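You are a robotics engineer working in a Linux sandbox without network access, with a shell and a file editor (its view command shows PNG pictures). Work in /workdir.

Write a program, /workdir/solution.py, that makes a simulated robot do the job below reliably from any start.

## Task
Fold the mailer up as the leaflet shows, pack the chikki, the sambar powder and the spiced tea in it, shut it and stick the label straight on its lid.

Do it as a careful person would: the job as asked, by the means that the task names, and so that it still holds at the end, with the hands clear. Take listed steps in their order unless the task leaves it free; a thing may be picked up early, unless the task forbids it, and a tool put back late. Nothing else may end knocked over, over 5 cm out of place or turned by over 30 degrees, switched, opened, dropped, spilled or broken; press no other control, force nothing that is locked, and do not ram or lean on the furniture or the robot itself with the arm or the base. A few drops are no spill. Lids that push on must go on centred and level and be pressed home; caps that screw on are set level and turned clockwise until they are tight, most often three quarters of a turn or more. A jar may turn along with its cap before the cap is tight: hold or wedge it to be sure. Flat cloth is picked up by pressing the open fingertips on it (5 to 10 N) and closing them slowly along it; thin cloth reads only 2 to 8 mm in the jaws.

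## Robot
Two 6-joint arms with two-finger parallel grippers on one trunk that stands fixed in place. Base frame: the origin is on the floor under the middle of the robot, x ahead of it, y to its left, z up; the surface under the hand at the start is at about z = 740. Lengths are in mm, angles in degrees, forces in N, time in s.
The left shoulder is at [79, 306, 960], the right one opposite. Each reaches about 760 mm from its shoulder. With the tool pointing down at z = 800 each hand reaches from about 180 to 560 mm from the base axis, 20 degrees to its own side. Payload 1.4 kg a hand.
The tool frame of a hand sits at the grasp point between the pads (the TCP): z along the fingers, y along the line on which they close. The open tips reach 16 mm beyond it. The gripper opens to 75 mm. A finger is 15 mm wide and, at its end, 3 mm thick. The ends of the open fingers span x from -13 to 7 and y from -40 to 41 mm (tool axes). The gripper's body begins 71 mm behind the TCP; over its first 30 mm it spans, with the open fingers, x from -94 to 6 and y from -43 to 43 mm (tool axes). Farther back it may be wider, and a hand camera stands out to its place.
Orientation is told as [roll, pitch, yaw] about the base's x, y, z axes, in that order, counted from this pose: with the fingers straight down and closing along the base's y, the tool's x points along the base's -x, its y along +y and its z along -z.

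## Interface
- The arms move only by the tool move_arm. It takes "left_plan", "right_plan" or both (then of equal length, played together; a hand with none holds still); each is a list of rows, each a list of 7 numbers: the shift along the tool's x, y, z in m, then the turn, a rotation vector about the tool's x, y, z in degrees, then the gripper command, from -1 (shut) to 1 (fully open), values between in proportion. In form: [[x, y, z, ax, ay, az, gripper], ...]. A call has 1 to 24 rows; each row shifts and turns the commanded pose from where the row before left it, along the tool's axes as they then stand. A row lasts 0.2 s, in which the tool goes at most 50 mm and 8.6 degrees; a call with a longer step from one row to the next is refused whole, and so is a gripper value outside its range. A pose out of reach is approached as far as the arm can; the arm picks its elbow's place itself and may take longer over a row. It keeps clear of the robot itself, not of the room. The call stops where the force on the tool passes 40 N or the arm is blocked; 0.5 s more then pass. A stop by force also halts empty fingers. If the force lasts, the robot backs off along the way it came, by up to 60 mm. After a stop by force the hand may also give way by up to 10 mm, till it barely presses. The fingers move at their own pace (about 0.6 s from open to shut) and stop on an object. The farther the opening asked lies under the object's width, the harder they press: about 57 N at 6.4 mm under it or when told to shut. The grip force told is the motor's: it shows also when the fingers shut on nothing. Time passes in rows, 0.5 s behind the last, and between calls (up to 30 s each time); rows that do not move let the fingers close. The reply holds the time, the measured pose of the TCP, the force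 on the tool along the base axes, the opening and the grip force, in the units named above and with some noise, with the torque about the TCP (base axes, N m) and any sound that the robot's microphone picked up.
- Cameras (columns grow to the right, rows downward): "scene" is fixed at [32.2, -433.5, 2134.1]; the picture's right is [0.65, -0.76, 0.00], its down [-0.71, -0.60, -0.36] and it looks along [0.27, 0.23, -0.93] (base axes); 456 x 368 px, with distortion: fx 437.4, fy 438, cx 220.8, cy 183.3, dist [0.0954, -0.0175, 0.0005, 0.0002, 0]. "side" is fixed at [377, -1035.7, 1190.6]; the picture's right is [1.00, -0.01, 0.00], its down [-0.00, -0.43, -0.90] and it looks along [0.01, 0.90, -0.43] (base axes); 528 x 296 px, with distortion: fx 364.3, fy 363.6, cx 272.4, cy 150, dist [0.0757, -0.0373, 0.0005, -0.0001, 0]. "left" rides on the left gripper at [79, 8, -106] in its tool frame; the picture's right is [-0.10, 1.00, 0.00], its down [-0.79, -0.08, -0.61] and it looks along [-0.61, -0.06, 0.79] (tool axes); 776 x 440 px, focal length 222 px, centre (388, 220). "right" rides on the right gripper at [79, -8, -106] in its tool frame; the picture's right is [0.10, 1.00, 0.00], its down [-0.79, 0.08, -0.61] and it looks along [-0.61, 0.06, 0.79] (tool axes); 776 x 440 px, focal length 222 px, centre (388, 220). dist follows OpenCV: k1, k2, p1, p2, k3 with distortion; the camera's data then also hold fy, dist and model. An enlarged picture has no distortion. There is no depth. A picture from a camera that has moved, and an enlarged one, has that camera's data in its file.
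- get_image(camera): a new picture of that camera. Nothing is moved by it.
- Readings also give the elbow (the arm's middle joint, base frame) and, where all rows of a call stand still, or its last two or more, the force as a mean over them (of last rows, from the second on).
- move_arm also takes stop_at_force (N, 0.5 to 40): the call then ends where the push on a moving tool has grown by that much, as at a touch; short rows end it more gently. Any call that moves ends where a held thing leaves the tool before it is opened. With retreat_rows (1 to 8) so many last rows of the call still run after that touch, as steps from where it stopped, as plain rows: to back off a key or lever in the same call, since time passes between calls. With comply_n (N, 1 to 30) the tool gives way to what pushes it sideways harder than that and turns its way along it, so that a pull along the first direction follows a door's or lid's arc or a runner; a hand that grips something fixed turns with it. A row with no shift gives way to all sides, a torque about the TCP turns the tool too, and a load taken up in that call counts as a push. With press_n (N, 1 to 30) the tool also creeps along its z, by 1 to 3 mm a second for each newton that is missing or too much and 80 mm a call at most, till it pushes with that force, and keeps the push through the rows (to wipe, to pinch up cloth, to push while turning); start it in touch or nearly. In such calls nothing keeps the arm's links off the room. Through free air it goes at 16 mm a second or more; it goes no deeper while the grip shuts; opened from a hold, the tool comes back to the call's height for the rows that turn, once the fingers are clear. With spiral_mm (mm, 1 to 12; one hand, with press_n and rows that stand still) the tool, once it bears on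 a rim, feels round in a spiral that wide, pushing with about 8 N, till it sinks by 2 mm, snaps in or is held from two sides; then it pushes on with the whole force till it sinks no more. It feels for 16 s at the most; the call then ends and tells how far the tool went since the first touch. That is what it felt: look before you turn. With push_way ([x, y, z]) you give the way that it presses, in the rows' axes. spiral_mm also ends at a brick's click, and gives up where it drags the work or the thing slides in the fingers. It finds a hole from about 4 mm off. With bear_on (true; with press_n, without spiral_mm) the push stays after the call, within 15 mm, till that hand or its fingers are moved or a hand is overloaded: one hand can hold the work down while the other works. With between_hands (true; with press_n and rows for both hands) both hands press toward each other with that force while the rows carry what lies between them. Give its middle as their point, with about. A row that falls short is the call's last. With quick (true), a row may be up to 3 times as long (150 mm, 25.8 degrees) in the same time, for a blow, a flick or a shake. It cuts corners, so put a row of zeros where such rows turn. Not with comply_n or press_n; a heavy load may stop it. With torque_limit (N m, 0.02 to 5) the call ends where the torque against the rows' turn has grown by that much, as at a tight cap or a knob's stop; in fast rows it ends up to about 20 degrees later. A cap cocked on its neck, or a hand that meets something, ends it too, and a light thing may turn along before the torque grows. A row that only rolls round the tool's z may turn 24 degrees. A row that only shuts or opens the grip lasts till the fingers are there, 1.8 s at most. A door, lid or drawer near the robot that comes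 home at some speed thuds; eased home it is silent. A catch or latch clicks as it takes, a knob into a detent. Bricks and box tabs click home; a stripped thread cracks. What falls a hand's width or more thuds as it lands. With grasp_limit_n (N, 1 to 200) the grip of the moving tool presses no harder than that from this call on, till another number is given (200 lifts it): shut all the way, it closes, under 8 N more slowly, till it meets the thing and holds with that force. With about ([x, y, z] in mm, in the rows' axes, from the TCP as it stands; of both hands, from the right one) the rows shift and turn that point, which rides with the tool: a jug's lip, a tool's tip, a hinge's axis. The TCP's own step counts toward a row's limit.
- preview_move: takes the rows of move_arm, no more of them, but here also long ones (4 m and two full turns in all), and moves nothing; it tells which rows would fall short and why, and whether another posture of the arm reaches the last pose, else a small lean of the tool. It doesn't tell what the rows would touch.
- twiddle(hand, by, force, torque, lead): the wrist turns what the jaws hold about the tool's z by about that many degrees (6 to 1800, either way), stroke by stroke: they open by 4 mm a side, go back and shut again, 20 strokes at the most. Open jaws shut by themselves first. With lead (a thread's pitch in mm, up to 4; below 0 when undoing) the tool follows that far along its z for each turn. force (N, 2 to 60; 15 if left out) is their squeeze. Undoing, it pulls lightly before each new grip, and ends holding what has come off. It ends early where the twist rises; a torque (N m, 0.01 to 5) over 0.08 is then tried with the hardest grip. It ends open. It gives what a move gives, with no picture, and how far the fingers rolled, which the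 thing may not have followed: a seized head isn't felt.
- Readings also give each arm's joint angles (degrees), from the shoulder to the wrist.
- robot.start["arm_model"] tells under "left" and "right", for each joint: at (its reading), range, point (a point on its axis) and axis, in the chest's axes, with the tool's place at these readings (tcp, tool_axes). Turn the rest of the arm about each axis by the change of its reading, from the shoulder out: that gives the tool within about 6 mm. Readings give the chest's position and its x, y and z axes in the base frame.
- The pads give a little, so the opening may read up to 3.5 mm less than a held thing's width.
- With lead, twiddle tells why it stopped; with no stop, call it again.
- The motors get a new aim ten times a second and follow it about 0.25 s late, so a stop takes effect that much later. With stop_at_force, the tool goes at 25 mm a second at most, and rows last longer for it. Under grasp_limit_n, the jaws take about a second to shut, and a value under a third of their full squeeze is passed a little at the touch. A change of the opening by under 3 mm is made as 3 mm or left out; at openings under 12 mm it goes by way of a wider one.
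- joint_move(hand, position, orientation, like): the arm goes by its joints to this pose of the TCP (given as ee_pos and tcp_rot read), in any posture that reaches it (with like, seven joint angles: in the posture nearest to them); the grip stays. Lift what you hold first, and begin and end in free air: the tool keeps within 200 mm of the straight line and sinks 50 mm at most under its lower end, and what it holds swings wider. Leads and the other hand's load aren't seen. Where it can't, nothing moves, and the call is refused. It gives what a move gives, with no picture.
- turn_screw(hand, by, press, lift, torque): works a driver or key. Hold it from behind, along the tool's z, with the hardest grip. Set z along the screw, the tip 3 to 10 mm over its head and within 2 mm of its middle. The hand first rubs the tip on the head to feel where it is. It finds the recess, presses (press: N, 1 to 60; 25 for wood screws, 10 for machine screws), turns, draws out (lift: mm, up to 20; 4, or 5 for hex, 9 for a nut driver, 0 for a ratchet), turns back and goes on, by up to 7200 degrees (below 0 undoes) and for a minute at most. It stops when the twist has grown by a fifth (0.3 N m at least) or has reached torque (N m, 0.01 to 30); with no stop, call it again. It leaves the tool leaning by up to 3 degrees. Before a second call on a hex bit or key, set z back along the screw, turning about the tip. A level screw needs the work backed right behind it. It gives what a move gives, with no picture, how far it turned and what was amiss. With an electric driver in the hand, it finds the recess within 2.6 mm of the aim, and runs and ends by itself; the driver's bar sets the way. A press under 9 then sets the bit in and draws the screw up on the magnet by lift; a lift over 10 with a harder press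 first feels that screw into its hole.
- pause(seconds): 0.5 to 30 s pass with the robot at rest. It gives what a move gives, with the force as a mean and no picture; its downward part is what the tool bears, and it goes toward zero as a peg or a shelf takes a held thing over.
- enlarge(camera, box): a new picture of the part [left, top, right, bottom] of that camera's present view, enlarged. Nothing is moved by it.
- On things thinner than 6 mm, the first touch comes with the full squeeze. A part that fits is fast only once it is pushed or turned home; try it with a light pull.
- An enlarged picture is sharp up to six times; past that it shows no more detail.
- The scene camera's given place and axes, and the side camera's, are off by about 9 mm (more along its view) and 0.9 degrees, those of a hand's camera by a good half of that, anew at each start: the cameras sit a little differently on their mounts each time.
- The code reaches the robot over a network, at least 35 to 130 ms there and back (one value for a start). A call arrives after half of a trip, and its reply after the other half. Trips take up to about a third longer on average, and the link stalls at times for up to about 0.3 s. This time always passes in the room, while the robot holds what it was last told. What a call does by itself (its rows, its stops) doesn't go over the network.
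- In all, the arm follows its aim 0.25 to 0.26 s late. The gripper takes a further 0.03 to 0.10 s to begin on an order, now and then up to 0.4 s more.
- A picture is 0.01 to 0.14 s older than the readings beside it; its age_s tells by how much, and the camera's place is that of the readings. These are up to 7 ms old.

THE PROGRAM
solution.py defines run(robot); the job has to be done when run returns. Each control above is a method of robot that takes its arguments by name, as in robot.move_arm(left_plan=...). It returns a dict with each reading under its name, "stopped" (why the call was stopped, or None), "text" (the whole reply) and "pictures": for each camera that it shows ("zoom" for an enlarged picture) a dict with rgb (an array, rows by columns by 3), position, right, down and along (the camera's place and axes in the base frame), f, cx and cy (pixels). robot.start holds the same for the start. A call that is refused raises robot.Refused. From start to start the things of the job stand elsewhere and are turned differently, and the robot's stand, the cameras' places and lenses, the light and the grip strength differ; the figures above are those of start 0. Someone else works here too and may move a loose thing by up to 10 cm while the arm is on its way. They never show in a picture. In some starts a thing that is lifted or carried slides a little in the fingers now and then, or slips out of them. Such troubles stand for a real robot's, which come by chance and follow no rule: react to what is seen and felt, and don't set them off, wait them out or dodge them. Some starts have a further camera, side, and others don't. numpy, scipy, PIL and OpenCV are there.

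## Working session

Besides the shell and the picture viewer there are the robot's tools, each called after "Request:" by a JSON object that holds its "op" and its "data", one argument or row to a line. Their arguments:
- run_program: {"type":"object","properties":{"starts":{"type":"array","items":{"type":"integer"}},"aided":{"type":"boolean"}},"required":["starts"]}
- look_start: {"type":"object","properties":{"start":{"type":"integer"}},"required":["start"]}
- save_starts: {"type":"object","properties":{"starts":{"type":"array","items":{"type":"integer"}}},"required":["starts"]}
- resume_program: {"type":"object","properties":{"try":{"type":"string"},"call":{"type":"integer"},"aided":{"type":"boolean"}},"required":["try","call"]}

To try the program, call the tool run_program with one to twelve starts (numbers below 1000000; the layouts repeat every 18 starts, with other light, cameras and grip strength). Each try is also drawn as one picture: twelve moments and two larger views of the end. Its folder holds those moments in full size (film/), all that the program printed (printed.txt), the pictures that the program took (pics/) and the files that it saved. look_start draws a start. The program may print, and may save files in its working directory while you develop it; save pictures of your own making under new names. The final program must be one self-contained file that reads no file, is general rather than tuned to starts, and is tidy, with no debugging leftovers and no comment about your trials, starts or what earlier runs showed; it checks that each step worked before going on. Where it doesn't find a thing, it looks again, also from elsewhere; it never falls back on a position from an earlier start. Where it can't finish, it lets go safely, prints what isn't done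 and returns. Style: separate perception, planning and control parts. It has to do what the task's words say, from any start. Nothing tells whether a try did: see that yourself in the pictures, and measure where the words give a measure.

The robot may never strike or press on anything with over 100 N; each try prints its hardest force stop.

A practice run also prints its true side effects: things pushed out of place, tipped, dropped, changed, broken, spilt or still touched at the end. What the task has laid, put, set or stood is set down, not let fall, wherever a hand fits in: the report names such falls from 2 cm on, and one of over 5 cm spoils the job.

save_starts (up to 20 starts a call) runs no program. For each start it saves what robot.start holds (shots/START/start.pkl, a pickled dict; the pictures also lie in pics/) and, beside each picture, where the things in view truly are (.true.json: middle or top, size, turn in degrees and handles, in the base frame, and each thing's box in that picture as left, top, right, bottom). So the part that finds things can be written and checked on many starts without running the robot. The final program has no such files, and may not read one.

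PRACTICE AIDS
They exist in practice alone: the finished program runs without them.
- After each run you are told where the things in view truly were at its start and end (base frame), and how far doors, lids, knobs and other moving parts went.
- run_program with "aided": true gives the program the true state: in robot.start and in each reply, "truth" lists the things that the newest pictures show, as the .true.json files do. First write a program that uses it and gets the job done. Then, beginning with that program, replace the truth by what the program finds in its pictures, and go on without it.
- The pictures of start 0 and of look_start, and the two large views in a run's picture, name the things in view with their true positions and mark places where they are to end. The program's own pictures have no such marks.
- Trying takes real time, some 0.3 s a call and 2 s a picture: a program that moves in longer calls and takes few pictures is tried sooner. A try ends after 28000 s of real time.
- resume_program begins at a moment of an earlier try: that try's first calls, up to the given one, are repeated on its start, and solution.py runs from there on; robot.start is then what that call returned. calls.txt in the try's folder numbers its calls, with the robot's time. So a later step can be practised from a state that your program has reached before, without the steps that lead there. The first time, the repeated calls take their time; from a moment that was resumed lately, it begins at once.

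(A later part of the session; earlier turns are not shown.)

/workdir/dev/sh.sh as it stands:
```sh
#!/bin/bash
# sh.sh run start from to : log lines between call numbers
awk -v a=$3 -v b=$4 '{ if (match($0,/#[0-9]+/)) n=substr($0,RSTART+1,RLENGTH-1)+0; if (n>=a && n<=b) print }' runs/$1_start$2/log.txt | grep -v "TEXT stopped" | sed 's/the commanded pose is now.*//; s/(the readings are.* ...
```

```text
truly, at the start (base frame, mm): mailer middle [399.0, 138.0, 741.0], turned -125.0 degrees; chikki middle [264.0, -294.0, 749.0], turned 94.0 degrees; mailer inside top [403.0, 136.0, 743.0], turned -125.0 degrees; sambar powder middle [282.0, 369.0, 751.0], turned -91.0 degrees; spiced tea middle [569.0, -153.0, 751.0], turned -112.0 degrees; label middle [417.0, -302.0, 815.0], turned -82.0 degrees; mailer front wall middle [325.0, 190.0, 741.0], turned to 0.0 degrees (shut 90.0, open 0.0); mailer right front ear middle [257.0, 90.0, 741.0], turned to -0.0 degrees (shut 90.0, open 0.0); mailer right inner wall middle [285.0, -25.0, 741.0], turned to 0.0 degrees (shut 90.0, open 0.0); mailer right outer wall middle [324.0, 32.0, 741.0], turned to -0.0 degrees (shut 90.0, open 0.0); mailer right wall top middle [304.0, 3.0, 741.0], turned to 0.0 degrees (shut 90.0, open 0.0); mailer left front ear middle [396.0, 288.0, 741.0], turned to -0.0 degrees (shut 90.0, open 0.0); mailer right back ear middle [402.0, -12.0, 741.0], turned to 0.0 degrees (shut 90.0, open 0.0); mailer back wall middle [473.0, 86.0, 741.0], turned to -0.0 degrees (shut 90.0, open 0.0); mailer left outer wall middle [474.0, 244.0, 741.0], turned to -0.0 degrees (shut 90.0, open 0.0); mailer left wall top middle [494.0, 273.0, 741.0], turned to 0.0 degrees (shut 90.0, open 0.0)
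truly, at the end (base frame, mm): mailer middle [376.0, 5.0, 741.0], turned -90.0 degrees; chikki middle [264.0, -294.0, 749.0], turned 94.0 degrees; mailer inside top [380.0, 5.0, 743.0], turned -90.0 degrees; sambar powder middle [307.0, 536.0, 751.0], turned 44.0 degrees; spiced tea middle [360.0, -453.0, 751.0], turned 153.0 degrees; label middle [417.0, -302.0, 815.0], turned -82.0 degrees; mailer right lid wing middle [458.0, -105.0, 859.0], turned to 9.9 degrees (shut 90.0, open 0.0); mailer left lid wing middle [462.0, 115.0, 857.0], turned to 0.1 degrees (shut 90.0, open 0.0); label feeder middle [455.0, -297.0, 777.0], turned -82.0 degrees; mailer right wall top middle [376.0, -90.0, 804.0], turned to 90.9 degrees (shut 90.0, open 0.0); mailer left wall top middle [377.0, 101.0, 805.0], turned to 88.9 degrees (shut 90.0, open 0.0); mailer right outer wall middle [376.0, -93.0, 773.0], turned to 89.6 degrees (shut 90.0, open 0.0); mailer left outer wall middle [377.0, 104.0, 773.0], turned to 89.6 degrees (shut 90.0, open 0.0); mailer right front ear middle [343.0, -90.0, 772.0], turned to 89.5 degrees (shut 90.0, open 0.0); mailer right inner wall middle [376.0, -86.0, 773.0], turned to 88.4 degrees (shut 90.0, open 0.0); mailer left front ear middle [344.0, 101.0, 772.0], turned to 89.5 degrees (shut 90.0, open 0.0)
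truly, parts that move: mailer front wall turns from 90 (shut) to 0 (open) degrees: 0 at the start, 0 to 160.4 on the way, 89.3 at the end; mailer right front ear turns from 90 (shut) to 0 (open) degrees: -0 at the start, -75.8 to 149.8 on the way, 89.5 at the end; mailer right inner wall turns from 90 (shut) to 0 (open) degrees: 0 at the start, 0 to 107.5 on the way, 88.4 at the end; mailer right outer wall turns from 90 (shut) to 0 (open) degrees: -0 at the start, -0.1 to 90.4 on the way, 89.6 at the end; mailer right wall top turns from 90 (shut) to 0 (open) degrees: 0 at the start, -1.5 to 97.8 on the way, 90.9 at the end; mailer left front ear turns from 90 (shut) to 0 (open) degrees: -0 at the start, -75.8 to 151.2 on the way, 89.5 at the end; mailer right back ear turns from 90 (shut) to 0 (open) degrees: 0 at the start, -2.5 to 122 on the way, 89.5 at the end; mailer back wall turns from 90 (shut) to 0 (open) degrees: -0 at the start, -0.1 to 135.7 on the way, 88.1 at the end

start 81: the program ran to its end; ended at 847 s after 445 calls; force stops 0; side effects: none; picture: runs/097_start81/film.png
truly, at the start (base frame, mm): mailer middle [360.0, 124.0, 741.0], turned -100.0 degrees; chikki middle [529.0, -251.0, 749.0], turned -88.0 degrees; mailer inside top [364.0, 123.0, 743.0], turned -100.0 degrees; sambar powder middle [586.0, 450.0, 751.0], turned 4.0 degrees; spiced tea middle [407.0, -238.0, 751.0], turned 9.0 degrees; label middle [595.0, -59.0, 815.0], turned -125.0 degrees; mailer right inner wall middle [327.0, -73.0, 742.0], turned to 0.0 degrees (shut 90.0, open 0.0); mailer left outer wall middle [381.0, 252.0, 741.0], turned to 0.0 degrees (shut 90.0, open 0.0); mailer right wall top middle [332.0, -39.0, 742.0], turned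 to 0.0 degrees (shut 90.0, open 0.0); mailer left front ear middle [292.0, 258.0, 741.0], turned to 0.0 degrees (shut 90.0, open 0.0); mailer front wall middle [271.0, 138.0, 741.0], turned to 0.0 degrees (shut 90.0, open 0.0); mailer left wall top middle [387.0, 286.0, 741.0], turned to -0.0 degrees (shut 90.0, open 0.0); mailer right outer wall middle [338.0, -5.0, 742.0], turned to 0.0 degrees (shut 90.0, open 0.0); mailer left back ear middle [468.0, 228.0, 741.0], turned to 0.0 degrees (shut 90.0, open 0.0); mailer back wall middle [449.0, 109.0, 741.0], turned to -0.0 degrees (shut 90.0, open 0.0); mailer left inner wall middle [393.0, 320.0, 741.0], turned to 0.0 degrees (shut 90.0, open 0.0)
truly, at the end (base frame, mm): mailer middle [380.0, 38.0, 741.0], turned -97.0 degrees; chikki middle [375.0, -440.0, 749.0], turned 156.0 degrees; mailer inside top [384.0, 38.0, 743.0], turned -97.0 degrees; sambar powder middle [367.0, 432.0, 751.0], turned 24.0 degrees; spiced tea middle [455.0, -365.0, 751.0], turned -9.0 degrees; label middle [595.0, -59.0, 815.0], turned -125.0 degrees; mailer right lid wing middle [450.0, -81.0, 858.0], turned to 9.0 degrees (shut 90.0, open 0.0); mailer left wall top middle [391.0, 133.0, 804.0], turned to 92.4 degrees (shut 90.0, open 0.0); mailer right wall top middle [369.0, -56.0, 805.0], turned to 87.9 degrees (shut 90.0, open 0.0); mailer left lid wing middle [474.0, 138.0, 859.0], turned to 16.2 degrees (shut 90.0, open 0.0); mailer left front ear middle [358.0, 137.0, 772.0], turned to 89.5 degrees (shut 90.0, open 0.0); mailer left outer wall middle [391.0, 136.0, 773.0], turned to 89.6 degrees (shut 90.0, open 0.0); mailer right outer wall middle [368.0, -59.0, 773.0], turned to 89.6 degrees (shut 90.0, open 0.0); mailer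 left inner wall middle [391.0, 129.0, 773.0], turned to 86.9 degrees (shut 90.0, open 0.0); mailer right back ear middle [402.0, -60.0, 772.0], turned to 89.5 degrees (shut 90.0, open 0.0); mailer right inner wall middle [369.0, -52.0, 774.0], turned to 91.4 degrees (shut 90.0, open 0.0)
truly, parts that move: mailer right inner wall turns from 90 (shut) to 0 (open) degrees: 0 at the start, 0 to 105.7 on the way, 91.4 at the end; mailer left outer wall turns from 90 (shut) to 0 (open) degrees: 0 at the start, -0.1 to 90.4 on the way, 89.6 at the end; mailer right wall top turns from 90 (shut) to 0 (open) degrees: 0 at the start, -1.9 to 94.4 on the way, 87.9 at the end; mailer left front ear turns from 90 (shut) to 0 (open) degrees: 0 at the start, -75.9 to 149.2 on the way, 89.5 at the end; mailer front wall turns from 90 (shut) to 0 (open) degrees: 0 at the start, 0 to 160.4 on the way, 89.1 at the end; mailer left wall top turns from 90 (shut) to 0 (open) degrees: -0 at the start, -0.9 to 98.2 on the way, 92.4 at the end; mailer right outer wall turns from 90 (shut) to 0 (open) degrees: 0 at the start, -0.1 to 90.4 on the way, 89.6 at the end; mailer left back ear turns from 90 (shut) to 0 (open) degrees: 0 at the start, -1.1 to 122 on the way, 89.5 at the end

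start 82: the program ran to its end; ended at 645 s after 332 calls; force stops 0; side effects: none; picture: runs/097_start82/film.png
truly, at the start (base frame, mm): mailer middle [391.0, -20.0, 741.0], turned -73.0 degrees; chikki middle [373.0, -516.0, 749.0], turned -139.0 degrees; mailer inside top [395.0, -19.0, 743.0], turned -73.0 degrees; sambar powder middle [370.0, 331.0, 751.0], turned 179.0 degrees; spiced tea middle [294.0, -304.0, 751.0], turned -154.0 degrees; label middle [545.0, -311.0, 815.0], turned -74.0 degrees; mailer right front ear middle [341.0, -162.0, 741.0], turned to -0.0 degrees (shut 90.0, open 0.0); mailer left inner wall middle [333.0, 170.0, 741.0], turned to 0.0 degrees (shut 90.0, open 0.0); mailer right inner wall middle [449.0, -210.0, 741.0], turned to 0.0 degrees (shut 90.0, open 0.0); mailer right wall top middle [439.0, -178.0, 741.0], turned to 0.0 degrees (shut 90.0, open 0.0); mailer right outer wall middle [429.0, -144.0, 741.0], turned to -0.0 degrees (shut 90.0, open 0.0); mailer left wall top middle [343.0, 138.0, 741.0], turned to 0.0 degrees (shut 90.0, open 0.0); mailer front wall middle [304.0, -46.0, 741.0], turned to 0.0 degrees (shut 90.0, open 0.0); mailer left outer wall middle [353.0, 104.0, 741.0], turned to -0.0 degrees (shut 90.0, open 0.0); mailer left back ear middle [441.0, 122.0, 741.0], turned to 0.0 degrees (shut 90.0, open 0.0); label feeder middle [581.0, -300.0, 777.0], turned -74.0 degrees
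truly, at the end (base frame, mm): mailer middle [368.0, 22.0, 741.0], turned -91.0 degrees; chikki middle [373.0, -516.0, 749.0], turned -139.0 degrees; mailer inside top [372.0, 22.0, 743.0], turned -91.0 degrees; sambar powder middle [386.0, 446.0, 751.0], turned -158.0 degrees; spiced tea middle [345.0, -408.0, 751.0], turned 160.0 degrees; label middle [545.0, -311.0, 815.0], turned -74.0 degrees; mailer right lid wing middle [453.0, -90.0, 856.0], turned to 0.1 degrees (shut 90.0, open 0.0); mailer left lid wing middle [454.0, 130.0, 858.0], turned to 11.7 degrees (shut 90.0, open 0.0); mailer right wall top middle [366.0, -73.0, 804.0], turned to 93.7 degrees (shut 90.0, open 0.0); mailer left wall top middle [370.0, 117.0, 805.0], turned to 87.1 degrees (shut 90.0, open 0.0); mailer right outer wall middle [366.0, -76.0, 773.0], turned to 89.6 degrees (shut 90.0, open 0.0); mailer left outer wall middle [370.0, 121.0, 773.0], turned to 89.6 degrees (shut 90.0, open 0.0); mailer left front ear middle [337.0, 118.0, 772.0], turned to 89.5 degrees (shut 90.0, open 0.0); mailer right front ear middle [333.0, -72.0, 772.0], turned to 89.5 degrees (shut 90.0, open 0.0); mailer right inner wall middle [366.0, -69.0, 773.0], turned to 85.6 degrees (shut 90.0, open 0.0); mailer left inner wall middle [370.0, 114.0, 774.0], turned to 92.2 degrees (shut 90.0, open 0.0)
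truly, parts that move: mailer right front ear turns from 90 (shut) to 0 (open) degrees: -0 at the start, -33 to 136.1 on the way, 89.5 at the end; mailer left inner wall turns from 90 (shut) to 0 (open) degrees: 0 at the start, 0 to 109.2 on the way, 92.2 at the end; mailer right inner wall turns from 90 (shut) to 0 (open) degrees: 0 at the start, 0 to 112.4 on the way, 85.6 at the end; mailer right wall top turns from 90 (shut) to 0 (open) degrees: 0 at the start, -1.1 to 98.4 on the way, 93.7 at the end; mailer right outer wall turns from 90 (shut) to 0 (open) degrees: -0 at the start, -0.1 to 90.4 on the way, 89.6 at the end; mailer left wall top turns from 90 (shut) to 0 (open) degrees: 0 at the start, -2.8 to 95.9 on the way, 87.1 at the end; mailer front wall turns from 90 (shut) to 0 (open) degrees: 0 at the start, 0 to 148.2 on the way, 89.2 at the end; mailer left outer wall turns from 90 (shut) to 0 (open) degrees: -0 at the start, -0.2 to 90.4 on the way, 89.6 at the end

start 83: the program ran to its end; ended at 811 s after 408 calls; force stops 0; side effects: none; picture: runs/097_start83/film.png
truly, at the start (base frame, mm): mailer middle [364.0, 174.0, 741.0], turned -95.0 degrees; chikki middle [455.0, -329.0, 749.0], turned -60.0 degrees; mailer inside top [368.0, 173.0, 743.0], turned -95.0 degrees; sambar powder middle [303.0, 474.0, 751.0], turned 44.0 degrees; spiced tea middle [361.0, -221.0, 751.0], turned -166.0 degrees; label middle [531.0, -184.0, 815.0], turned -98.0 degrees; mailer right inner wall middle [346.0, -25.0, 741.0], turned to 0.0 degrees (shut 90.0, open 0.0); mailer right wall top middle [349.0, 9.0, 741.0], turned to 0.0 degrees (shut 90.0, open 0.0); mailer front wall middle [274.0, 181.0, 741.0], turned to 0.0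 degrees (shut 90.0, open 0.0); mailer right front ear middle [264.0, 61.0, 741.0], turned to -0.0 degrees (shut 90.0, open 0.0); mailer right outer wall middle [352.0, 44.0, 741.0], turned to -0.0 degrees (shut 90.0, open 0.0); mailer back wall middle [454.0, 166.0, 741.0], turned to -0.0 degrees (shut 90.0, open 0.0); mailer right back ear middle [442.0, 45.0, 741.0], turned to 0.0 degrees (shut 90.0, open 0.0); mailer left front ear middle [286.0, 302.0, 741.0], turned to -0.0 degrees (shut 90.0, open 0.0); mailer left outer wall middle [375.0, 303.0, 741.0], turned to -0.0 degrees (shut 90.0, open 0.0); mailer left wall top middle [378.0, 338.0, 741.0], turned to 0.0 degrees (shut 90.0, open 0.0)
truly, at the end (base frame, mm): mailer middle [377.0, 58.0, 741.0], turned -89.0 degrees; chikki middle [337.0, -519.0, 749.0], turned -41.0 degrees; mailer inside top [381.0, 58.0, 743.0], turned -89.0 degrees; sambar powder middle [303.0, 474.0, 751.0], turned 44.0 degrees; spiced tea middle [391.0, -427.0, 751.0], turned 157.0 degrees; label middle [531.0, -184.0, 815.0], turned -98.0 degrees; mailer left lid wing middle [455.0, 170.0, 859.0], turned to 0.1 degrees (shut 90.0, open 0.0); mailer left wall top middle [375.0, 153.0, 805.0], turned to 85.6 degrees (shut 90.0, open 0.0); mailer right lid wing middle [455.0, -51.0, 861.0], turned to 12.0 degrees (shut 90.0, open 0.0); mailer left outer wall middle [375.0, 156.0, 773.0], turned to 89.6 degrees (shut 90.0, open 0.0); mailer right wall top middle [379.0, -38.0, 804.0], turned to 91.3 degrees (shut 90.0, open 0.0); mailer left inner wall middle [375.0, 149.0, 774.0], turned to 93.7 degrees (shut 90.0, open 0.0); mailer left front ear middle [342.0, 152.0, 772.0], turned to 89.5 degrees (shut 90.0, open 0.0); mailer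 left back ear middle [408.0, 153.0, 772.0], turned to 89.5 degrees (shut 90.0, open 0.0); mailer right outer wall middle [379.0, -41.0, 773.0], turned to 89.6 degrees (shut 90.0, open 0.0); mailer right front ear middle [346.0, -38.0, 772.0], turned to 89.5 degrees (shut 90.0, open 0.0)
truly, parts that move: mailer right inner wall turns from 90 (shut) to 0 (open) degrees: 0 at the start, 0 to 108.1 on the way, 88.1 at the end; mailer right wall top turns from 90 (shut) to 0 (open) degrees: 0 at the start, -2.1 to 98.1 on the way, 91.3 at the end; mailer front wall turns from 90 (shut) to 0 (open) degrees: 0 at the start, 0 to 159.9 on the way, 89.2 at the end; mailer right front ear turns from 90 (shut) to 0 (open) degrees: -0 at the start, -74.2 to 135.2 on the way, 89.5 at the end; mailer right outer wall turns from 90 (shut) to 0 (open) degrees: -0 at the start, -0.2 to 90.4 on the way, 89.6 at the end; mailer back wall turns from 90 (shut) to 0 (open) degrees: -0 at the start, -0.1 to 123.6 on the way, 89.1 at the end; mailer right back ear turns from 90 (shut) to 0 (open) degrees: 0 at the start, 0 to 121.7 on the way, 89.5 at the end; mailer left front ear turns from 90 (shut) to 0 (open) degrees: -0 at the start, -74.2 to 144.6 on the way, 89.5 at the end

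start 84: the program ran to its end; ended at 953 s after 480 calls; force stops 2, the hardest at 40 N; side effects: none; picture: runs/097_start84/film.png
truly, at the start (base frame, mm): mailer middle [461.0, 86.0, 741.0], turned 27.0 degrees; chikki middle [450.0, -237.0, 749.0], turned -107.0 degrees; mailer inside top [459.0, 89.0, 743.0], turned 27.0 degrees; sambar powder middle [554.0, 445.0, 751.0], turned 28.0 degrees; spiced tea middle [365.0, -136.0, 751.0], turned 0.0 degrees; label middle [530.0, -211.0, 815.0], turned -99.0 degrees; mailer lid middle [378.0, 245.0, 741.0], turned to -0.0 degrees (shut 90.0, open 0.0); mailer left lid wing middle [280.0, 195.0, 741.0], turned to 0.0 degrees (shut 90.0, open 0.0); mailer back wall middle [419.0, 166.0, 741.0], turned to -0.0 degrees (shut 90.0, open 0.0); mailer left back ear middle [312.0, 109.0, 741.0], turned to 0.0 degrees (shut 90.0, open 0.0); mailer left front ear middle [395.0, -49.0, 741.0], turned to -0.0 degrees (shut 90.0, open 0.0); mailer tuck flap middle [339.0, 321.0, 741.0], turned to -0.0 degrees (shut 90.0, open 0.0); mailer right lid wing middle [476.0, 297.0, 741.0], turned to 0.0 degrees (shut 90.0, open 0.0); mailer left inner wall middle [284.0, -6.0, 741.0], turned to 0.0 degrees (shut 90.0, open 0.0); mailer left outer wall middle [346.0, 26.0, 741.0], turned to -0.0 degrees (shut 90.0, open 0.0); mailer left wall top middle [315.0, 10.0, 741.0], turned to 0.0 degrees (shut 90.0, open 0.0)
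truly, at the end (base frame, mm): mailer middle [349.0, 68.0, 741.0], turned -88.0 degrees; chikki middle [361.0, -453.0, 749.0], turned -26.0 degrees; mailer inside top [353.0, 68.0, 743.0], turned -88.0 degrees; sambar powder middle [470.0, 451.0, 751.0], turned 14.0 degrees; spiced tea middle [386.0, -351.0, 751.0], turned -7.0 degrees; label middle [530.0, -211.0, 815.0], turned -99.0 degrees; mailer left lid wing middle [420.0, 180.0, 861.0], turned to 13.6 degrees (shut 90.0, open 0.0); mailer left wall top middle [346.0, 163.0, 804.0], turned to 92.3 degrees (shut 90.0, open 0.0); mailer left outer wall middle [346.0, 167.0, 773.0], turned to 89.6 degrees (shut 90.0, open 0.0); mailer left inner wall middle [346.0, 160.0, 773.0], turned to 87.0 degrees (shut 90.0, open 0.0); mailer left front ear middle [313.0, 162.0, 772.0], turned to 89.5 degrees (shut 90.0, open 0.0); mailer left back ear middle [380.0, 164.0, 772.0], turned to 89.5 degrees (shut 90.0, open 0.0); mailer right lid wing middle [432.0, -40.0, 859.0], turned to 0.1 degrees (shut 90.0, open 0.0); mailer right wall top middle [352.0, -27.0, 805.0], turned to 86.3 degrees (shut 90.0, open 0.0); mailer right outer wall middle [352.0, -30.0, 773.0], turned to 89.6 degrees (shut 90.0, open 0.0); mailer right front ear middle [319.0, -28.0, 772.0], turned to 89.5 degrees (shut 90.0, open 0.0)
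truly, parts that move: mailer lid turns from 90 (shut) to 0 (open) degrees: -0 at the start, -36.4 to 2.4 on the way, -18.9 at the end; mailer left lid wing turns from 90 (shut) to 0 (open) degrees: 0 at the start, -0.4 to 36.8 on the way, 13.6 at the end; mailer back wall turns from 90 (shut) to 0 (open) degrees: -0 at the start, -0.1 to 120.3 on the way, 87.2 at the end; mailer left back ear turns from 90 (shut) to 0 (open) degrees: 0 at the start, 0 to 121.6 on the way, 89.5 at the end; mailer left front ear turns from 90 (shut) to 0 (open) degrees: -0 at the start, -78.1 to 151.9 on the way, 89.5 at the end; mailer tuck flap turns from 90 (shut) to 0 (open) degrees: -0 at the start, -0 to 0.1 on the way, 0 at the end; mailer right lid wing turns from 90 (shut) to 0 (open) degrees: 0 at the start, 0 to 0.1 on the way, 0.1 at the end; mailer left inner wall turns from 90 (shut) to 0 (open) degrees: 0 at the start, 0 to 110.5 on the way, 87 at the end

start 85: the program ran to its end; ended at 856 s after 424 calls; force stops 0; side effects: none; picture: runs/097_start85/film.png
truly, at the start (base frame, mm): mailer middle [480.0, 123.0, 741.0], turned -80.0 degrees; chikki middle [467.0, -385.0, 749.0], turned -79.0 degrees; mailer inside top [484.0, 123.0, 743.0], turned -80.0 degrees; sambar powder middle [532.0, 389.0, 751.0], turned 172.0 degrees; spiced tea middle [414.0, -177.0, 751.0], turned 25.0 degrees; label middle [672.0, -215.0, 815.0], turned -94.0 degrees; mailer front wall middle [391.0, 107.0, 741.0], turned to 0.0 degrees (shut 90.0, open 0.0); mailer left front ear middle [372.0, 227.0, 741.0], turned to -0.0 degrees (shut 90.0, open 0.0); mailer right front ear middle [413.0, -12.0, 741.0], turned to -0.0 degrees (shut 90.0, open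 0.0); mailer left outer wall middle [458.0, 251.0, 741.0], turned to -0.0 degrees (shut 90.0, open 0.0); mailer left wall top middle [452.0, 285.0, 741.0], turned to 0.0 degrees (shut 90.0, open 0.0); mailer left inner wall middle [447.0, 319.0, 741.0], turned to 0.0 degrees (shut 90.0, open 0.0); mailer right inner wall middle [514.0, -74.0, 741.0], turned to 0.0 degrees (shut 90.0, open 0.0); mailer right wall top middle [508.0, -40.0, 741.0], turned to 0.0 degrees (shut 90.0, open 0.0); mailer right outer wall middle [502.0, -6.0, 741.0], turned to -0.0 degrees (shut 90.0, open 0.0); mailer left back ear middle [548.0, 257.0, 741.0], turned to 0.0 degrees (shut 90.0, open 0.0)
truly, at the end (base frame, mm): mailer middle [409.0, 75.0, 741.0], turned -91.0 degrees; chikki middle [467.0, -385.0, 749.0], turned -79.0 degrees; mailer inside top [413.0, 75.0, 743.0], turned -91.0 degrees; sambar powder middle [381.0, 458.0, 751.0], turned -155.0 degrees; spiced tea middle [383.0, -437.0, 751.0], turned -23.0 degrees; label middle [672.0, -215.0, 815.0], turned -94.0 degrees; mailer left wall top middle [411.0, 170.0, 805.0], turned to 86.7 degrees (shut 90.0, open 0.0); mailer left lid wing middle [499.0, 184.0, 855.0], turned to 0.1 degrees (shut 90.0, open 0.0); mailer left outer wall middle [411.0, 173.0, 773.0], turned to 89.6 degrees (shut 90.0, open 0.0); mailer left front ear middle [377.0, 170.0, 772.0], turned to 89.5 degrees (shut 90.0, open 0.0); mailer right lid wing middle [492.0, -37.0, 857.0], turned to 11.5 degrees (shut 90.0, open 0.0); mailer left inner wall middle [411.0, 166.0, 774.0], turned to 92.6 degrees (shut 90.0, open 0.0); mailer left back ear middle [444.0, 169.0, 772.0], turned to 89.5 degrees (shut 90.0, open 0.0); mailer right wall top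 middle [408.0, -20.0, 805.0], turned to 88.2 degrees (shut 90.0, open 0.0); mailer right outer wall middle [407.0, -24.0, 773.0], turned to 89.6 degrees (shut 90.0, open 0.0); mailer right front ear middle [374.0, -20.0, 772.0], turned to 89.5 degrees (shut 90.0, open 0.0)
truly, parts that move: mailer front wall turns from 90 (shut) to 0 (open) degrees: 0 at the start, 0 to 160.5 on the way, 89.1 at the end; mailer left front ear turns from 90 (shut) to 0 (open) degrees: -0 at the start, -76.1 to 152.5 on the way, 89.5 at the end; mailer right front ear turns from 90 (shut) to 0 (open) degrees: -0 at the start, -76.1 to 150.4 on the way, 89.5 at the end; mailer left outer wall turns from 90 (shut) to 0 (open) degrees: -0 at the start, -0.1 to 90.4 on the way, 89.6 at the end; mailer left wall top turns from 90 (shut) to 0 (open) degrees: 0 at the start, -3 to 89.3 on the way, 86.7 at the end; mailer left inner wall turns from 90 (shut) to 0 (open) degrees: 0 at the start, 0 to 109.8 on the way, 92.6 at the end; mailer right inner wall turns from 90 (shut) to 0 (open) degrees: 0 at the start, 0 to 109.9 on the way, 91.1 at the end; mailer right wall top turns from 90 (shut) to 0 (open) degrees: 0 at the start, -0.5 to 98.1 on the way, 88.2 at the end

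start 86: the program ran to its end; ended at 266 s after 132 calls; force stops 0; side effects: none; picture: runs/097_start86/film.png
truly, at the start (base frame, mm): mailer middle [255.0, 18.0, 741.0], turned -88.0 degrees; chikki middle [308.0, -394.0, 749.0], turned 10.0 degrees; mailer inside top [259.0, 18.0, 743.0], turned -88.0 degrees; sambar powder middle [368.0, 337.0, 751.0], turned 66.0 degrees; spiced tea middle [561.0, -397.0, 751.0], turned -14.0 degrees; label middle [422.0, -241.0, 815.0], turned -110.0 degrees; mailer right inner wall middle [263.0, -181.0, 741.0], turned to 0.0 degrees (shut 90.0, open 0.0); label feeder middle [458.0, -254.0, 777.0], turned -110.0 degrees; mailer right wall top middle [261.0, -147.0, 741.0], turned to 0.0 degrees (shut 90.0, open 0.0); mailer right outer wall middle [260.0, -112.0, 741.0], turned to -0.0 degrees (shut 90.0, open 0.0); mailer right back ear middle [349.0, -99.0, 741.0], turned to 0.0 degrees (shut 90.0, open 0.0); mailer back wall middle [345.0, 22.0, 741.0], turned to -0.0 degrees (shut 90.0, open 0.0); mailer front wall middle [165.0, 15.0, 741.0], turned to 0.0 degrees (shut 90.0, open 0.0); mailer left outer wall middle [250.0, 148.0, 741.0], turned to -0.0 degrees (shut 90.0, open 0.0); mailer left back ear middle [339.0, 143.0, 741.0], turned to 0.0 degrees (shut 90.0, open 0.0); mailer left front ear middle [161.0, 136.0, 741.0], turned to -0.0 degrees (shut 90.0, open 0.0)
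truly, at the end (base frame, mm): mailer middle [325.0, 75.0, 742.0], turned -69.0 degrees; chikki middle [308.0, -394.0, 749.0], turned 10.0 degrees; mailer inside top [329.0, 76.0, 743.0], turned -69.0 degrees; sambar powder middle [376.0, 448.0, 751.0], turned 26.0 degrees; spiced tea middle [561.0, -397.0, 751.0], turned -14.0 degrees; label middle [422.0, -241.0, 815.0], turned -110.0 degrees; mailer left inner wall middle [255.0, 261.0, 748.0], turned to 13.7 degrees (shut 90.0, open 0.0); mailer left back ear middle [366.0, 220.0, 742.0], turned to 0.2 degrees (shut 90.0, open 0.0); mailer left wall top middle [267.0, 229.0, 742.0], turned to -1.3 degrees (shut 90.0, open 0.0); label feeder middle [458.0, -254.0, 777.0], turned -110.0 degrees; mailer right inner wall middle [395.0, -111.0, 748.0], turned to 13.7 degrees (shut 90.0, open 0.0); mailer left outer wall middle [279.0, 197.0, 742.0], turned to 0.1 degrees (shut 90.0, open 0.0); mailer right wall top middle [383.0, -79.0, 742.0], turned to -1.4 degrees (shut 90.0, open 0.0); mailer left lid wing middle [455.0, 241.0, 742.0], turned to 0.1 degrees (shut 90.0, open 0.0); mailer right front ear middle [284.0, -70.0, 742.0], turned to 0.0 degrees (shut 90.0, open 0.0); mailer right outer wall middle [371.0, -47.0, 742.0], turned to 0.1 degrees (shut 90.0, open 0.0)
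truly, parts that move: mailer right inner wall turns from 90 (shut) to 0 (open) degrees: 0 at the start, 0 to 38.9 on the way, 13.7 at the end; mailer right wall top turns from 90 (shut) to 0 (open) degrees: 0 at the start, -1.9 to 0.8 on the way, -1.4 at the end; mailer right outer wall turns from 90 (shut) to 0 (open) degrees: -0 at the start, -0.3 to 0.2 on the way, 0.1 at the end; mailer right back ear turns from 90 (shut) to 0 (open) degrees: 0 at the start, 0 to 0.6 on the way, 0.6 at the end; mailer back wall turns from 90 (shut) to 0 (open) degrees: -0 at the start, -0 to -0 on the way, -0 at the end; mailer front wall turns from 90 (shut) to 0 (open) degrees: 0 at the start, 0 to 0 on the way, 0 at the end; mailer left outer wall turns from 90 (shut) to 0 (open) degrees: -0 at the start, -0.1 to 0.4 on the way, 0.1 at the end; mailer left back ear turns from 90 (shut) to 0 (open) degrees: 0 at the start, 0 to 0.3 on the way, 0.2 at the end

start 88: the program ran to its end; ended at 745 s after 378 calls; force stops 0; side effects: none; picture: runs/097_start88/film.png
truly, at the start (base frame, mm): mailer middle [331.0, 86.0, 741.0], turned -53.0 degrees; chikki middle [584.0, -456.0, 749.0], turned 71.0 degrees; mailer inside top [335.0, 88.0, 743.0], turned -53.0 degrees; sambar powder middle [335.0, 400.0, 751.0], turned 62.0 degrees; spiced tea middle [352.0, -316.0, 751.0], turned -145.0 degrees; label middle [495.0, -246.0, 815.0], turned -94.0 degrees; mailer back wall middle [404.0, 141.0, 741.0], turned to -0.0 degrees (shut 90.0, open 0.0); mailer left outer wall middle [253.0, 190.0, 741.0], turned to -0.0 degrees (shut 90.0, open 0.0); mailer front wall middle [260.0, 32.0, 741.0], turned to 0.0 degrees (shut 90.0, open 0.0); mailer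 left back ear middle [330.0, 236.0, 741.0], turned to 0.0 degrees (shut 90.0, open 0.0); mailer right front ear middle [333.0, -64.0, 741.0], turned to -0.0 degrees (shut 90.0, open 0.0); mailer left wall top middle [232.0, 217.0, 741.0], turned to 0.0 degrees (shut 90.0, open 0.0); mailer left front ear middle [187.0, 129.0, 741.0], turned to -0.0 degrees (shut 90.0, open 0.0); mailer right inner wall middle [452.0, -73.0, 741.0], turned to 0.0 degrees (shut 90.0, open 0.0); label feeder middle [533.0, -248.0, 777.0], turned -94.0 degrees; mailer left inner wall middle [211.0, 245.0, 741.0], turned to 0.0 degrees (shut 90.0, open 0.0)
truly, at the end (base frame, mm): mailer middle [365.0, 0.0, 741.0], turned -91.0 degrees; chikki middle [584.0, -456.0, 749.0], turned 71.0 degrees; mailer inside top [369.0, 0.0, 743.0], turned -91.0 degrees; sambar powder middle [334.0, 520.0, 751.0], turned 40.0 degrees; spiced tea middle [383.0, -412.0, 751.0], turned 161.0 degrees; label middle [495.0, -246.0, 815.0], turned -94.0 degrees; mailer right lid wing middle [449.0, -112.0, 856.0], turned to 0.0 degrees (shut 90.0, open 0.0); mailer left lid wing middle [451.0, 108.0, 858.0], turned to 8.8 degrees (shut 90.0, open 0.0); mailer left wall top middle [367.0, 95.0, 805.0], turned to 85.2 degrees (shut 90.0, open 0.0); mailer right wall top middle [363.0, -95.0, 805.0], turned to 89.8 degrees (shut 90.0, open 0.0); mailer left outer wall middle [367.0, 98.0, 773.0], turned to 89.6 degrees (shut 90.0, open 0.0); mailer right outer wall middle [363.0, -99.0, 773.0], turned to 89.6 degrees (shut 90.0, open 0.0); mailer left front ear middle [334.0, 96.0, 772.0], turned to 89.5 degrees (shut 90.0, open 0.0); mailer right front ear middle [330.0, -95.0, 772.0], turned to 89.5 degrees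 (shut 90.0, open 0.0); mailer left inner wall middle [367.0, 91.0, 774.0], turned to 94.1 degrees (shut 90.0, open 0.0); mailer right inner wall middle [363.0, -92.0, 774.0], turned to 89.6 degrees (shut 90.0, open 0.0)
truly, parts that move: mailer back wall turns from 90 (shut) to 0 (open) degrees: -0 at the start, -0.1 to 137.6 on the way, 88.9 at the end; mailer left outer wall turns from 90 (shut) to 0 (open) degrees: -0 at the start, -0.1 to 90.4 on the way, 89.6 at the end; mailer front wall turns from 90 (shut) to 0 (open) degrees: 0 at the start, 0 to 152.2 on the way, 89.1 at the end; mailer left back ear turns from 90 (shut) to 0 (open) degrees: 0 at the start, -5.7 to 121.6 on the way, 89.6 at the end; mailer right front ear turns from 90 (shut) to 0 (open) degrees: -0 at the start, -48.4 to 135.1 on the way, 89.5 at the end; mailer left wall top turns from 90 (shut) to 0 (open) degrees: 0 at the start, -1.7 to 97 on the way, 85.2 at the end; mailer left front ear turns from 90 (shut) to 0 (open) degrees: -0 at the start, -48.4 to 145.4 on the way, 89.5 at the end; mailer right inner wall turns from 90 (shut) to 0 (open) degrees: 0 at the start, 0 to 110.6 on the way, 89.6 at the end

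start 89: the program ran to its end; ended at 916 s after 486 calls; force stops 0; side effects: none; picture: runs/097_start89/film.png
truly, at the start (base frame, mm): mailer middle [362.0, 86.0, 741.0], turned -88.0 degrees; chikki middle [309.0, -382.0, 749.0], turned -14.0 degrees; mailer inside top [366.0, 86.0, 743.0], turned -88.0 degrees; sambar powder middle [442.0, 472.0, 751.0], turned 53.0 degrees; spiced tea middle [512.0, -350.0, 751.0], turned -102.0 degrees; label middle [502.0, -132.0, 815.0], turned -121.0 degrees; mailer front wall middle [272.0, 83.0, 741.0], turned to 0.0 degrees (shut 90.0, open 0.0); mailer right inner wall middle [368.0, -113.0, 741.0], turned to 0.0 degrees (shut 90.0, open 0.0); mailer right wall top middle [367.0, -79.0, 741.0], turned to 0.0 degrees (shut 90.0, open 0.0); mailer left front ear middle [269.0, 205.0, 741.0], turned to -0.0 degrees (shut 90.0, open 0.0); mailer left outer wall middle [358.0, 216.0, 741.0], turned to -0.0 degrees (shut 90.0, open 0.0); mailer back wall middle [453.0, 89.0, 741.0], turned to -0.0 degrees (shut 90.0, open 0.0); mailer right outer wall middle [366.0, -44.0, 741.0], turned to -0.0 degrees (shut 90.0, open 0.0); mailer right front ear middle [276.0, -38.0, 741.0], turned to -0.0 degrees (shut 90.0, open 0.0); label feeder middle [535.0, -152.0, 777.0], turned -121.0 degrees; mailer left wall top middle [357.0, 251.0, 741.0], turned to 0.0 degrees (shut 90.0, open 0.0)
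truly, at the end (base frame, mm): mailer middle [357.0, 30.0, 741.0], turned -90.0 degrees; chikki middle [357.0, -481.0, 749.0], turned -31.0 degrees; mailer inside top [361.0, 30.0, 743.0], turned -90.0 degrees; sambar powder middle [346.0, 496.0, 751.0], turned 35.0 degrees; spiced tea middle [512.0, -350.0, 751.0], turned -102.0 degrees; label middle [502.0, -132.0, 815.0], turned -121.0 degrees; mailer left lid wing middle [435.0, 140.0, 860.0], turned to 14.8 degrees (shut 90.0, open 0.0); mailer right lid wing middle [437.0, -80.0, 859.0], turned to 11.9 degrees (shut 90.0, open 0.0); mailer right wall top middle [357.0, -66.0, 804.0], turned to 93.1 degrees (shut 90.0, open 0.0); mailer left wall top middle [356.0, 125.0, 805.0], turned to 86.5 degrees (shut 90.0, open 0.0); mailer right outer wall middle [357.0, -69.0, 773.0], turned to 89.6 degrees (shut 90.0, open 0.0); mailer left outer wall middle [356.0, 128.0, 773.0], turned to 89.6 degrees (shut 90.0, open 0.0); mailer right front ear middle [324.0, -66.0, 772.0], turned to 89.5 degrees (shut 90.0, open 0.0); mailer left front ear middle [323.0, 125.0, 772.0], turned to 89.5 degrees (shut 90.0, open 0.0); mailer left inner wall middle [356.0, 121.0, 774.0], turned to 92.8 degrees (shut 90.0, open 0.0); mailer right inner wall middle [357.0, -62.0, 773.0], turned to 86.2 degrees (shut 90.0, open 0.0)
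truly, parts that move: mailer front wall turns from 90 (shut) to 0 (open) degrees: 0 at the start, 0 to 149.2 on the way, 89.1 at the end; mailer right inner wall turns from 90 (shut) to 0 (open) degrees: 0 at the start, 0 to 110 on the way, 86.2 at the end; mailer right wall top turns from 90 (shut) to 0 (open) degrees: 0 at the start, -1.6 to 98.2 on the way, 93.1 at the end; mailer left front ear turns from 90 (shut) to 0 (open) degrees: -0 at the start, -37 to 145.5 on the way, 89.5 at the end; mailer left outer wall turns from 90 (shut) to 0 (open) degrees: -0 at the start, -0.1 to 90.4 on the way, 89.6 at the end; mailer back wall turns from 90 (shut) to 0 (open) degrees: -0 at the start, -0.2 to 131.4 on the way, 89 at the end; mailer right outer wall turns from 90 (shut) to 0 (open) degrees: -0 at the start, -0.1 to 90.4 on the way, 89.6 at the end; mailer right front ear turns from 90 (shut) to 0 (open) degrees: -0 at the start, -37 to 135.9 on the way, 89.5 at the end
```

```bash
cd /workdir; grep 'GROUP\|!!!\|CRASH\|HALT' runs/097_start*/log.txt | cut -c10-190; W=170 dev/sh.sh 097 86 60 132 | grep -v 'park\|route' | head -90
```

```text
start74/log.txt:GROUP A
start74/log.txt:!!! #30 moving the chikki aside: stopped in row 4 (right hand): the held thing left the tool; the commanded pose is now the measured one
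start76/log.txt:GROUP A
start76/log.txt:!!! #210 folding an ear: the fingers shut on nothing
start77/log.txt:GROUP B
start77/log.txt:!!! #232 folding an ear: the fingers shut on nothing
start78/log.txt:GROUP A
start81/log.txt:GROUP A
start82/log.txt:GROUP B
start83/log.txt:GROUP B
start84/log.txt:GROUP A
start84/log.txt:!!! #27 moving the sambar powder aside: the fingers shut on nothing
start84/log.txt:!!! #285 folding an ear: stopped in row 2 (left hand): the force on the tool passed its limit at 40 N (the readings are from after the stop); the commanded pose is n
start85/log.txt:GROUP A
start85/log.txt:!!! #268 bringing the mailer within reach: the mailer isn't where it was
start86/log.txt:GROUP B
start86/log.txt:!!! #89 starting the front wall: the fingers shut on nothing
start86/log.txt:!!! #107 starting the front wall: the fingers shut on nothing
start86/log.txt:!!! #125 starting the front wall: the fingers shut on nothing
start86/log.txt:!!! #130 Failed: starting the front wall. Not done: fold the front and back walls; fold the ears; fold the side walls.
start88/log.txt:GROUP B
start89/log.txt:GROUP B
 #60 go R [183.4 0. 2.4] e [0. -2.4 -3.7] trim [-1.3 1. 0.] F [0.4 0.3 19.] g66.6 
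 #61 go R [178.9 0. 2.6] e [-0.4 -2.3 -3.2] trim [-1.3 1. 0.] F [3.8 0.8 18.2] g57.4 
 #62 go R [170.1 0. 3.] e [-2.9 -2. -1.4] trim [0. 0. 0.] F [7.6 -4.6 17.5] g56.7 i+=39
 #64 go R [170.1 0. 3.] e [6.3 -1.7 2.1] trim [0. 0. 0.] F [-0.4 0.9 4.2] g66.6 i+=12 t+=-2
 #65 go R [170.1 0. 63.] e [0.6 -3. -1.7] trim [0. 0. 0.] F [0.4 -4.6 -1.3] g66.8 
 #66 look R True q0.87/286 d [-1.3 1. -0.2] E(311 74 -69) T(325 74 -69 t0) i+=13/14
 -> E(311 74 -69) T(325 74 -69 t0) i+=13/14
== #66 t133 cpu28 start_panel i-
 choose Lever L 0.97 (-1,0,15) 
 #68 look L True q0.90/282 d [0.2 1. 0.] E(311 74 -69) T(325 74 -69 t0) 
 #69 go L [-170.1 7.2 13.] e [-0.1 -2.8 -2.1] trim [0.1 2. 0.] F [-1.2 -0.3 2.1] g66.1 
 #70 go L [-183.4 7.2 2.4] e [-1.6 2.6 -2.] trim [0.1 2. 0.] F [0.9 0.2 16.6] g65.9 
 #71 go L [-178.9 7.2 2.6] e [-2.1 2. -2.3] trim [0.1 2. 0.] F [-4.8 -0.6 15.3] g56.5 
 #72 go L [-170.1 7.2 3.] e [0.8 2.3 -0.1] trim [0. 0. 0.] F [-8.6 -1.4 18.5] g56.5 i-=39
 #74 go L [-170.1 7.2 3.] e [-5.1 -0.2 2.] trim [0. 0. 0.] F [-1.8 0.1 6.4] g66.1 t-=-2 i-=13
 #75 go L [-170.1 7.2 63.] e [1.3 -0.5 -0.6] trim [0. 0. 0.] F [0.9 0.3 -0.7] g66.2 
 #76 look L True q0.89/336 d [0.6 0.4 -0.4] E(310 75 -69) T(325 75 -69 t0) i-=13/14
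 -> E(310 75 -69) T(325 75 -69 t0) i+=13/14 i-=13/14
== #76 t155 cpu29 start_panel front
 place (310 60 -65)
 choose Lever R 0.15 (-1,78,0) 0.1robot 0.3J4
 #78 look R True q0.83/255 d [0.6 -0.3 0.4] E(311 75 -69) T(325 75 -69 t0) 
 #79 go R [78. -61. 13.] e [2.3 -0.3 15.3] trim [-1.6 0.2 0.] F [1.1 -1. 1.3] g66.8 
 #80 go R [78. -74.4 2.4] e [2.2 -0.3 25.3] trim [-1.6 0.2 0.] F [0.6 0.4 0.4] g66.8 
 #81 go R [78. -69.9 2.6] e [-6.9 22. 31.4] trim [-1.6 0.2 0.] F [-0.5 -0.8 -0.1] g45.7 
 #82 go R [78. -61. 7.] e [-8.8 31. 66.1] trim [-1.6 0.2 0.] F [-2. 2. -0.3] g67.3 
 #83 go R [78. -61. 13.] e [-10. 32.7 67.7] trim [5.4 -16. 0.] F [1.3 -1.6 -1.1] g67.3 
 #84 go R [78. -74.5 2.6] e [-1.4 7.8 51.4] trim [5.4 -16. 0.] F [-0.3 -0.2 0.9] g67.3 
 #85 go R [78. -69.9 2.7] e [-7.3 26.6 55.] trim [5.4 -16. 0.] F [0.2 -0.1 0.5] g46.4 
 #86 go R [78. -61. 7.] e [-10.3 32.2 92.8] trim [5.4 -16. 0.] F [-2.4 2.5 0.] g67.3 
 #87 go R [78. -61. 13.] e [-10.5 33.8 95.6] trim [12.8 -16. 0.] F [0.3 -0. -0.8] g67.3 
 #88 go R [78. -74.5 2.8] e [8.8 3.1 45.6] trim [12.8 -16. 0.] F [-0.4 -0.1 1.6] g67.3 
 #89 go R [78. -69.9 2.8] e [-1.4 22.1 52.5] trim [12.8 -16. 0.] F [0.6 -1.2 -0.5] g46.4 
!!! #89 starting the front wall: the fingers shut on nothing
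 #93 look L True q0.81/378 d [-0.3 -1.3 0.6] E(312 74 -69) T(325 75 -69 t0) front=-1/0
 #94 look R True q0.78/335 d [-0.5 2.4 0.2] E(311 74 -69) T(325 75 -69 t0) front=0/0
 recovered E(311 74 -69) T(325 75 -69 t0) i+=13/14 i-=13/14
== #94 t192 cpu33 start_panel front
 place (311 59 -65)
 choose Lever R 0.19 (-1,78,0) 0.2robot 0.3J4
 #96 look R True q0.87/246 d [1.1 -0.1 0.2] E(311 74 -69) T(325 75 -69 t0) 
 #97 go R [78. -61. 13.] e [4.3 -0.1 4.1] trim [-3. 0.1 0.] F [-0.7 0.5 1.3] g68.9 
 #98 go R [78. -74.4 2.4] e [4.2 -0.1 14.3] trim [-3. 0.1 0.] F [0.8 0.3 1.2] g68.9 
 #99 go R [78. -69.9 2.6] e [-0.5 18.6 19.1] trim [-3. 0.1 0.] F [0.6 -1.4 1.1] g45.5 
 #100 go R [78. -61. 7.] e [-2.8 28.9 51.8] trim [-3. 0.1 0.] F [-0.1 0. -1.3] g67.1 
 #101 go R [78. -61. 13.] e [-4.5 31.7 55.5] trim [0.1 -16. 0.] F [2.2 -3. -0.3] g67.1 
 #102 go R [78. -74.5 2.6] e [-0.1 8.1 42.] trim [0.1 -16. 0.] F [0.8 -0.3 0.9] g67.1 
 #103 go R [78. -69.9 2.7] e [-8.6 26.3 45.2] trim [0.1 -16. 0.] F [-0.9 0.8 0.4] g46.1 
 #104 go R [78. -61. 7.] e [-10.3 32.8 82.7] trim [0.1 -16. 0.] F [0.7 -0.3 -0.3] g67.3 
 #105 go R [78. -61. 13.] e [-10.8 34.3 86.1] trim [7.7 -16. 0.] F [0.1 -0.8 -2.8] g67.3 
 #106 go R [78. -74.5 2.8] e [8.1 6.7 35.] trim [7.7 -16. 0.] F [-2.3 2.6 -0.3] g67.3 
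 #107 go R [78. -69.9 2.8] e [0.5 24.9 43.3] trim [7.7 -16. 0.] F [-2.6 0.8 -1.4] g46.3 
!!! #107 starting the front wall: the fingers shut on nothing
 #111 look L True q0.81/379 d [-0.5 -0.1 0.2] E(311 73 -69) T(325 75 -69 t0) front=-1/0
 #112 look R True q0.79/341 d [-0.4 -0.1 -0.] E(311 73 -69) T(325 75 -69 t0) front=0/0
 recovered E(311 73 -69) T(325 75 -69 t0) i+=13/14 i-=13/14
== #112 t225 cpu38 start_panel front
 place (311 58 -65)
 choose Lever R 0.17 (-1,78,0) 0.2robot 0.4J4
 #114 look R True q0.83/253 d [0.9 -0.6 0.3] E(312 74 -69) T(325 75 -69 t0) 
 #115 go R [78. -61. 13.] e [2.1 0.9 12.6] trim [-1.5 -0.6 0.] F [-0.1 0. 0.1] g68.9 
 #116 go R [78. -74.4 2.4] e [2.2 0.4 14.5] trim [-1.5 -0.6 0.] F [0.6 -0.1 0.7] g68.9 
 #117 go R [78. -69.9 2.6] e [-5.3 20.8 22.] trim [-1.5 -0.6 0.] F [-0.2 -0.2 0.6] g45.0 
 #118 go R [78. -61. 7.] e [-7.4 31.5 56.2] trim [-1.5 -0.6 0.] F [-0.1 1.1 -0.6] g67.0 
 #119 go R [78. -61. 13.] e [-9.1 34.2 58.9] trim [4.9 -16. 0.] F [-1.4 2.6 -0.8] g67.0 
 #120 go R [78. -74.5 2.6] e [0.1 6.7 40.3] trim [4.9 -16. 0.] F [0.4 -1.1 0.3] g67.0 
 #121 go R [78. -69.9 2.7] e [-5.9 24.7 44.3] trim [4.9 -16. 0.] F [0.2 -0.5 0.] g47.3 
 #122 go R [78. -61. 7.] e [-7.8 32. 80.7] trim [4.9 -16. 0.] F [-2.3 1.8 -0.9] g67.3 
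 #123 go R [78. -61. 13.] e [-10. 36. 85.] trim [11.9 -16. 0.] F [-2.9 4.5 -1.3] g67.3 
 #124 go R [78. -74.5 2.8] e [9.3 6.1 35.7] trim [11.9 -16. 0.] F [0.7 0.4 0.4] g67.3 
 #125 go R [78. -69.9 2.8] e [0.8 25.3 43.3] trim [11.9 -16. 0.] F [0.5 -0.2 0.1] g46.4 
!!! #125 starting the front wall: the fingers shut on nothing
 #129 look L True q0.81/377 d [-0.4 -0.1 0.1] E(312 73 -70) T(325 75 -69 t0) front=-1/0
 #130 look R True q0.79/334 d [-0.4 -0.1 -0.] E(312 73 -70) T(325 75 -69 t0) front=0/0
 recovered E(312 73 -70) T(325 75 -69 t0) i+=13/14 i-=13/14
!!! #130 Failed: starting the front wall. Not done: fold the front and back walls; fold the ears; fold the side walls.
END #132 t266 cpu43 E(312 73 -70) T(325 75 -69 t0) i+=13/14 i-=13/14 label T(422 -241 815 y-110 t0) sambar T(376 448 751 y26 t0) chikki T(308 -394 749 y10 t0) spiced T(56
```

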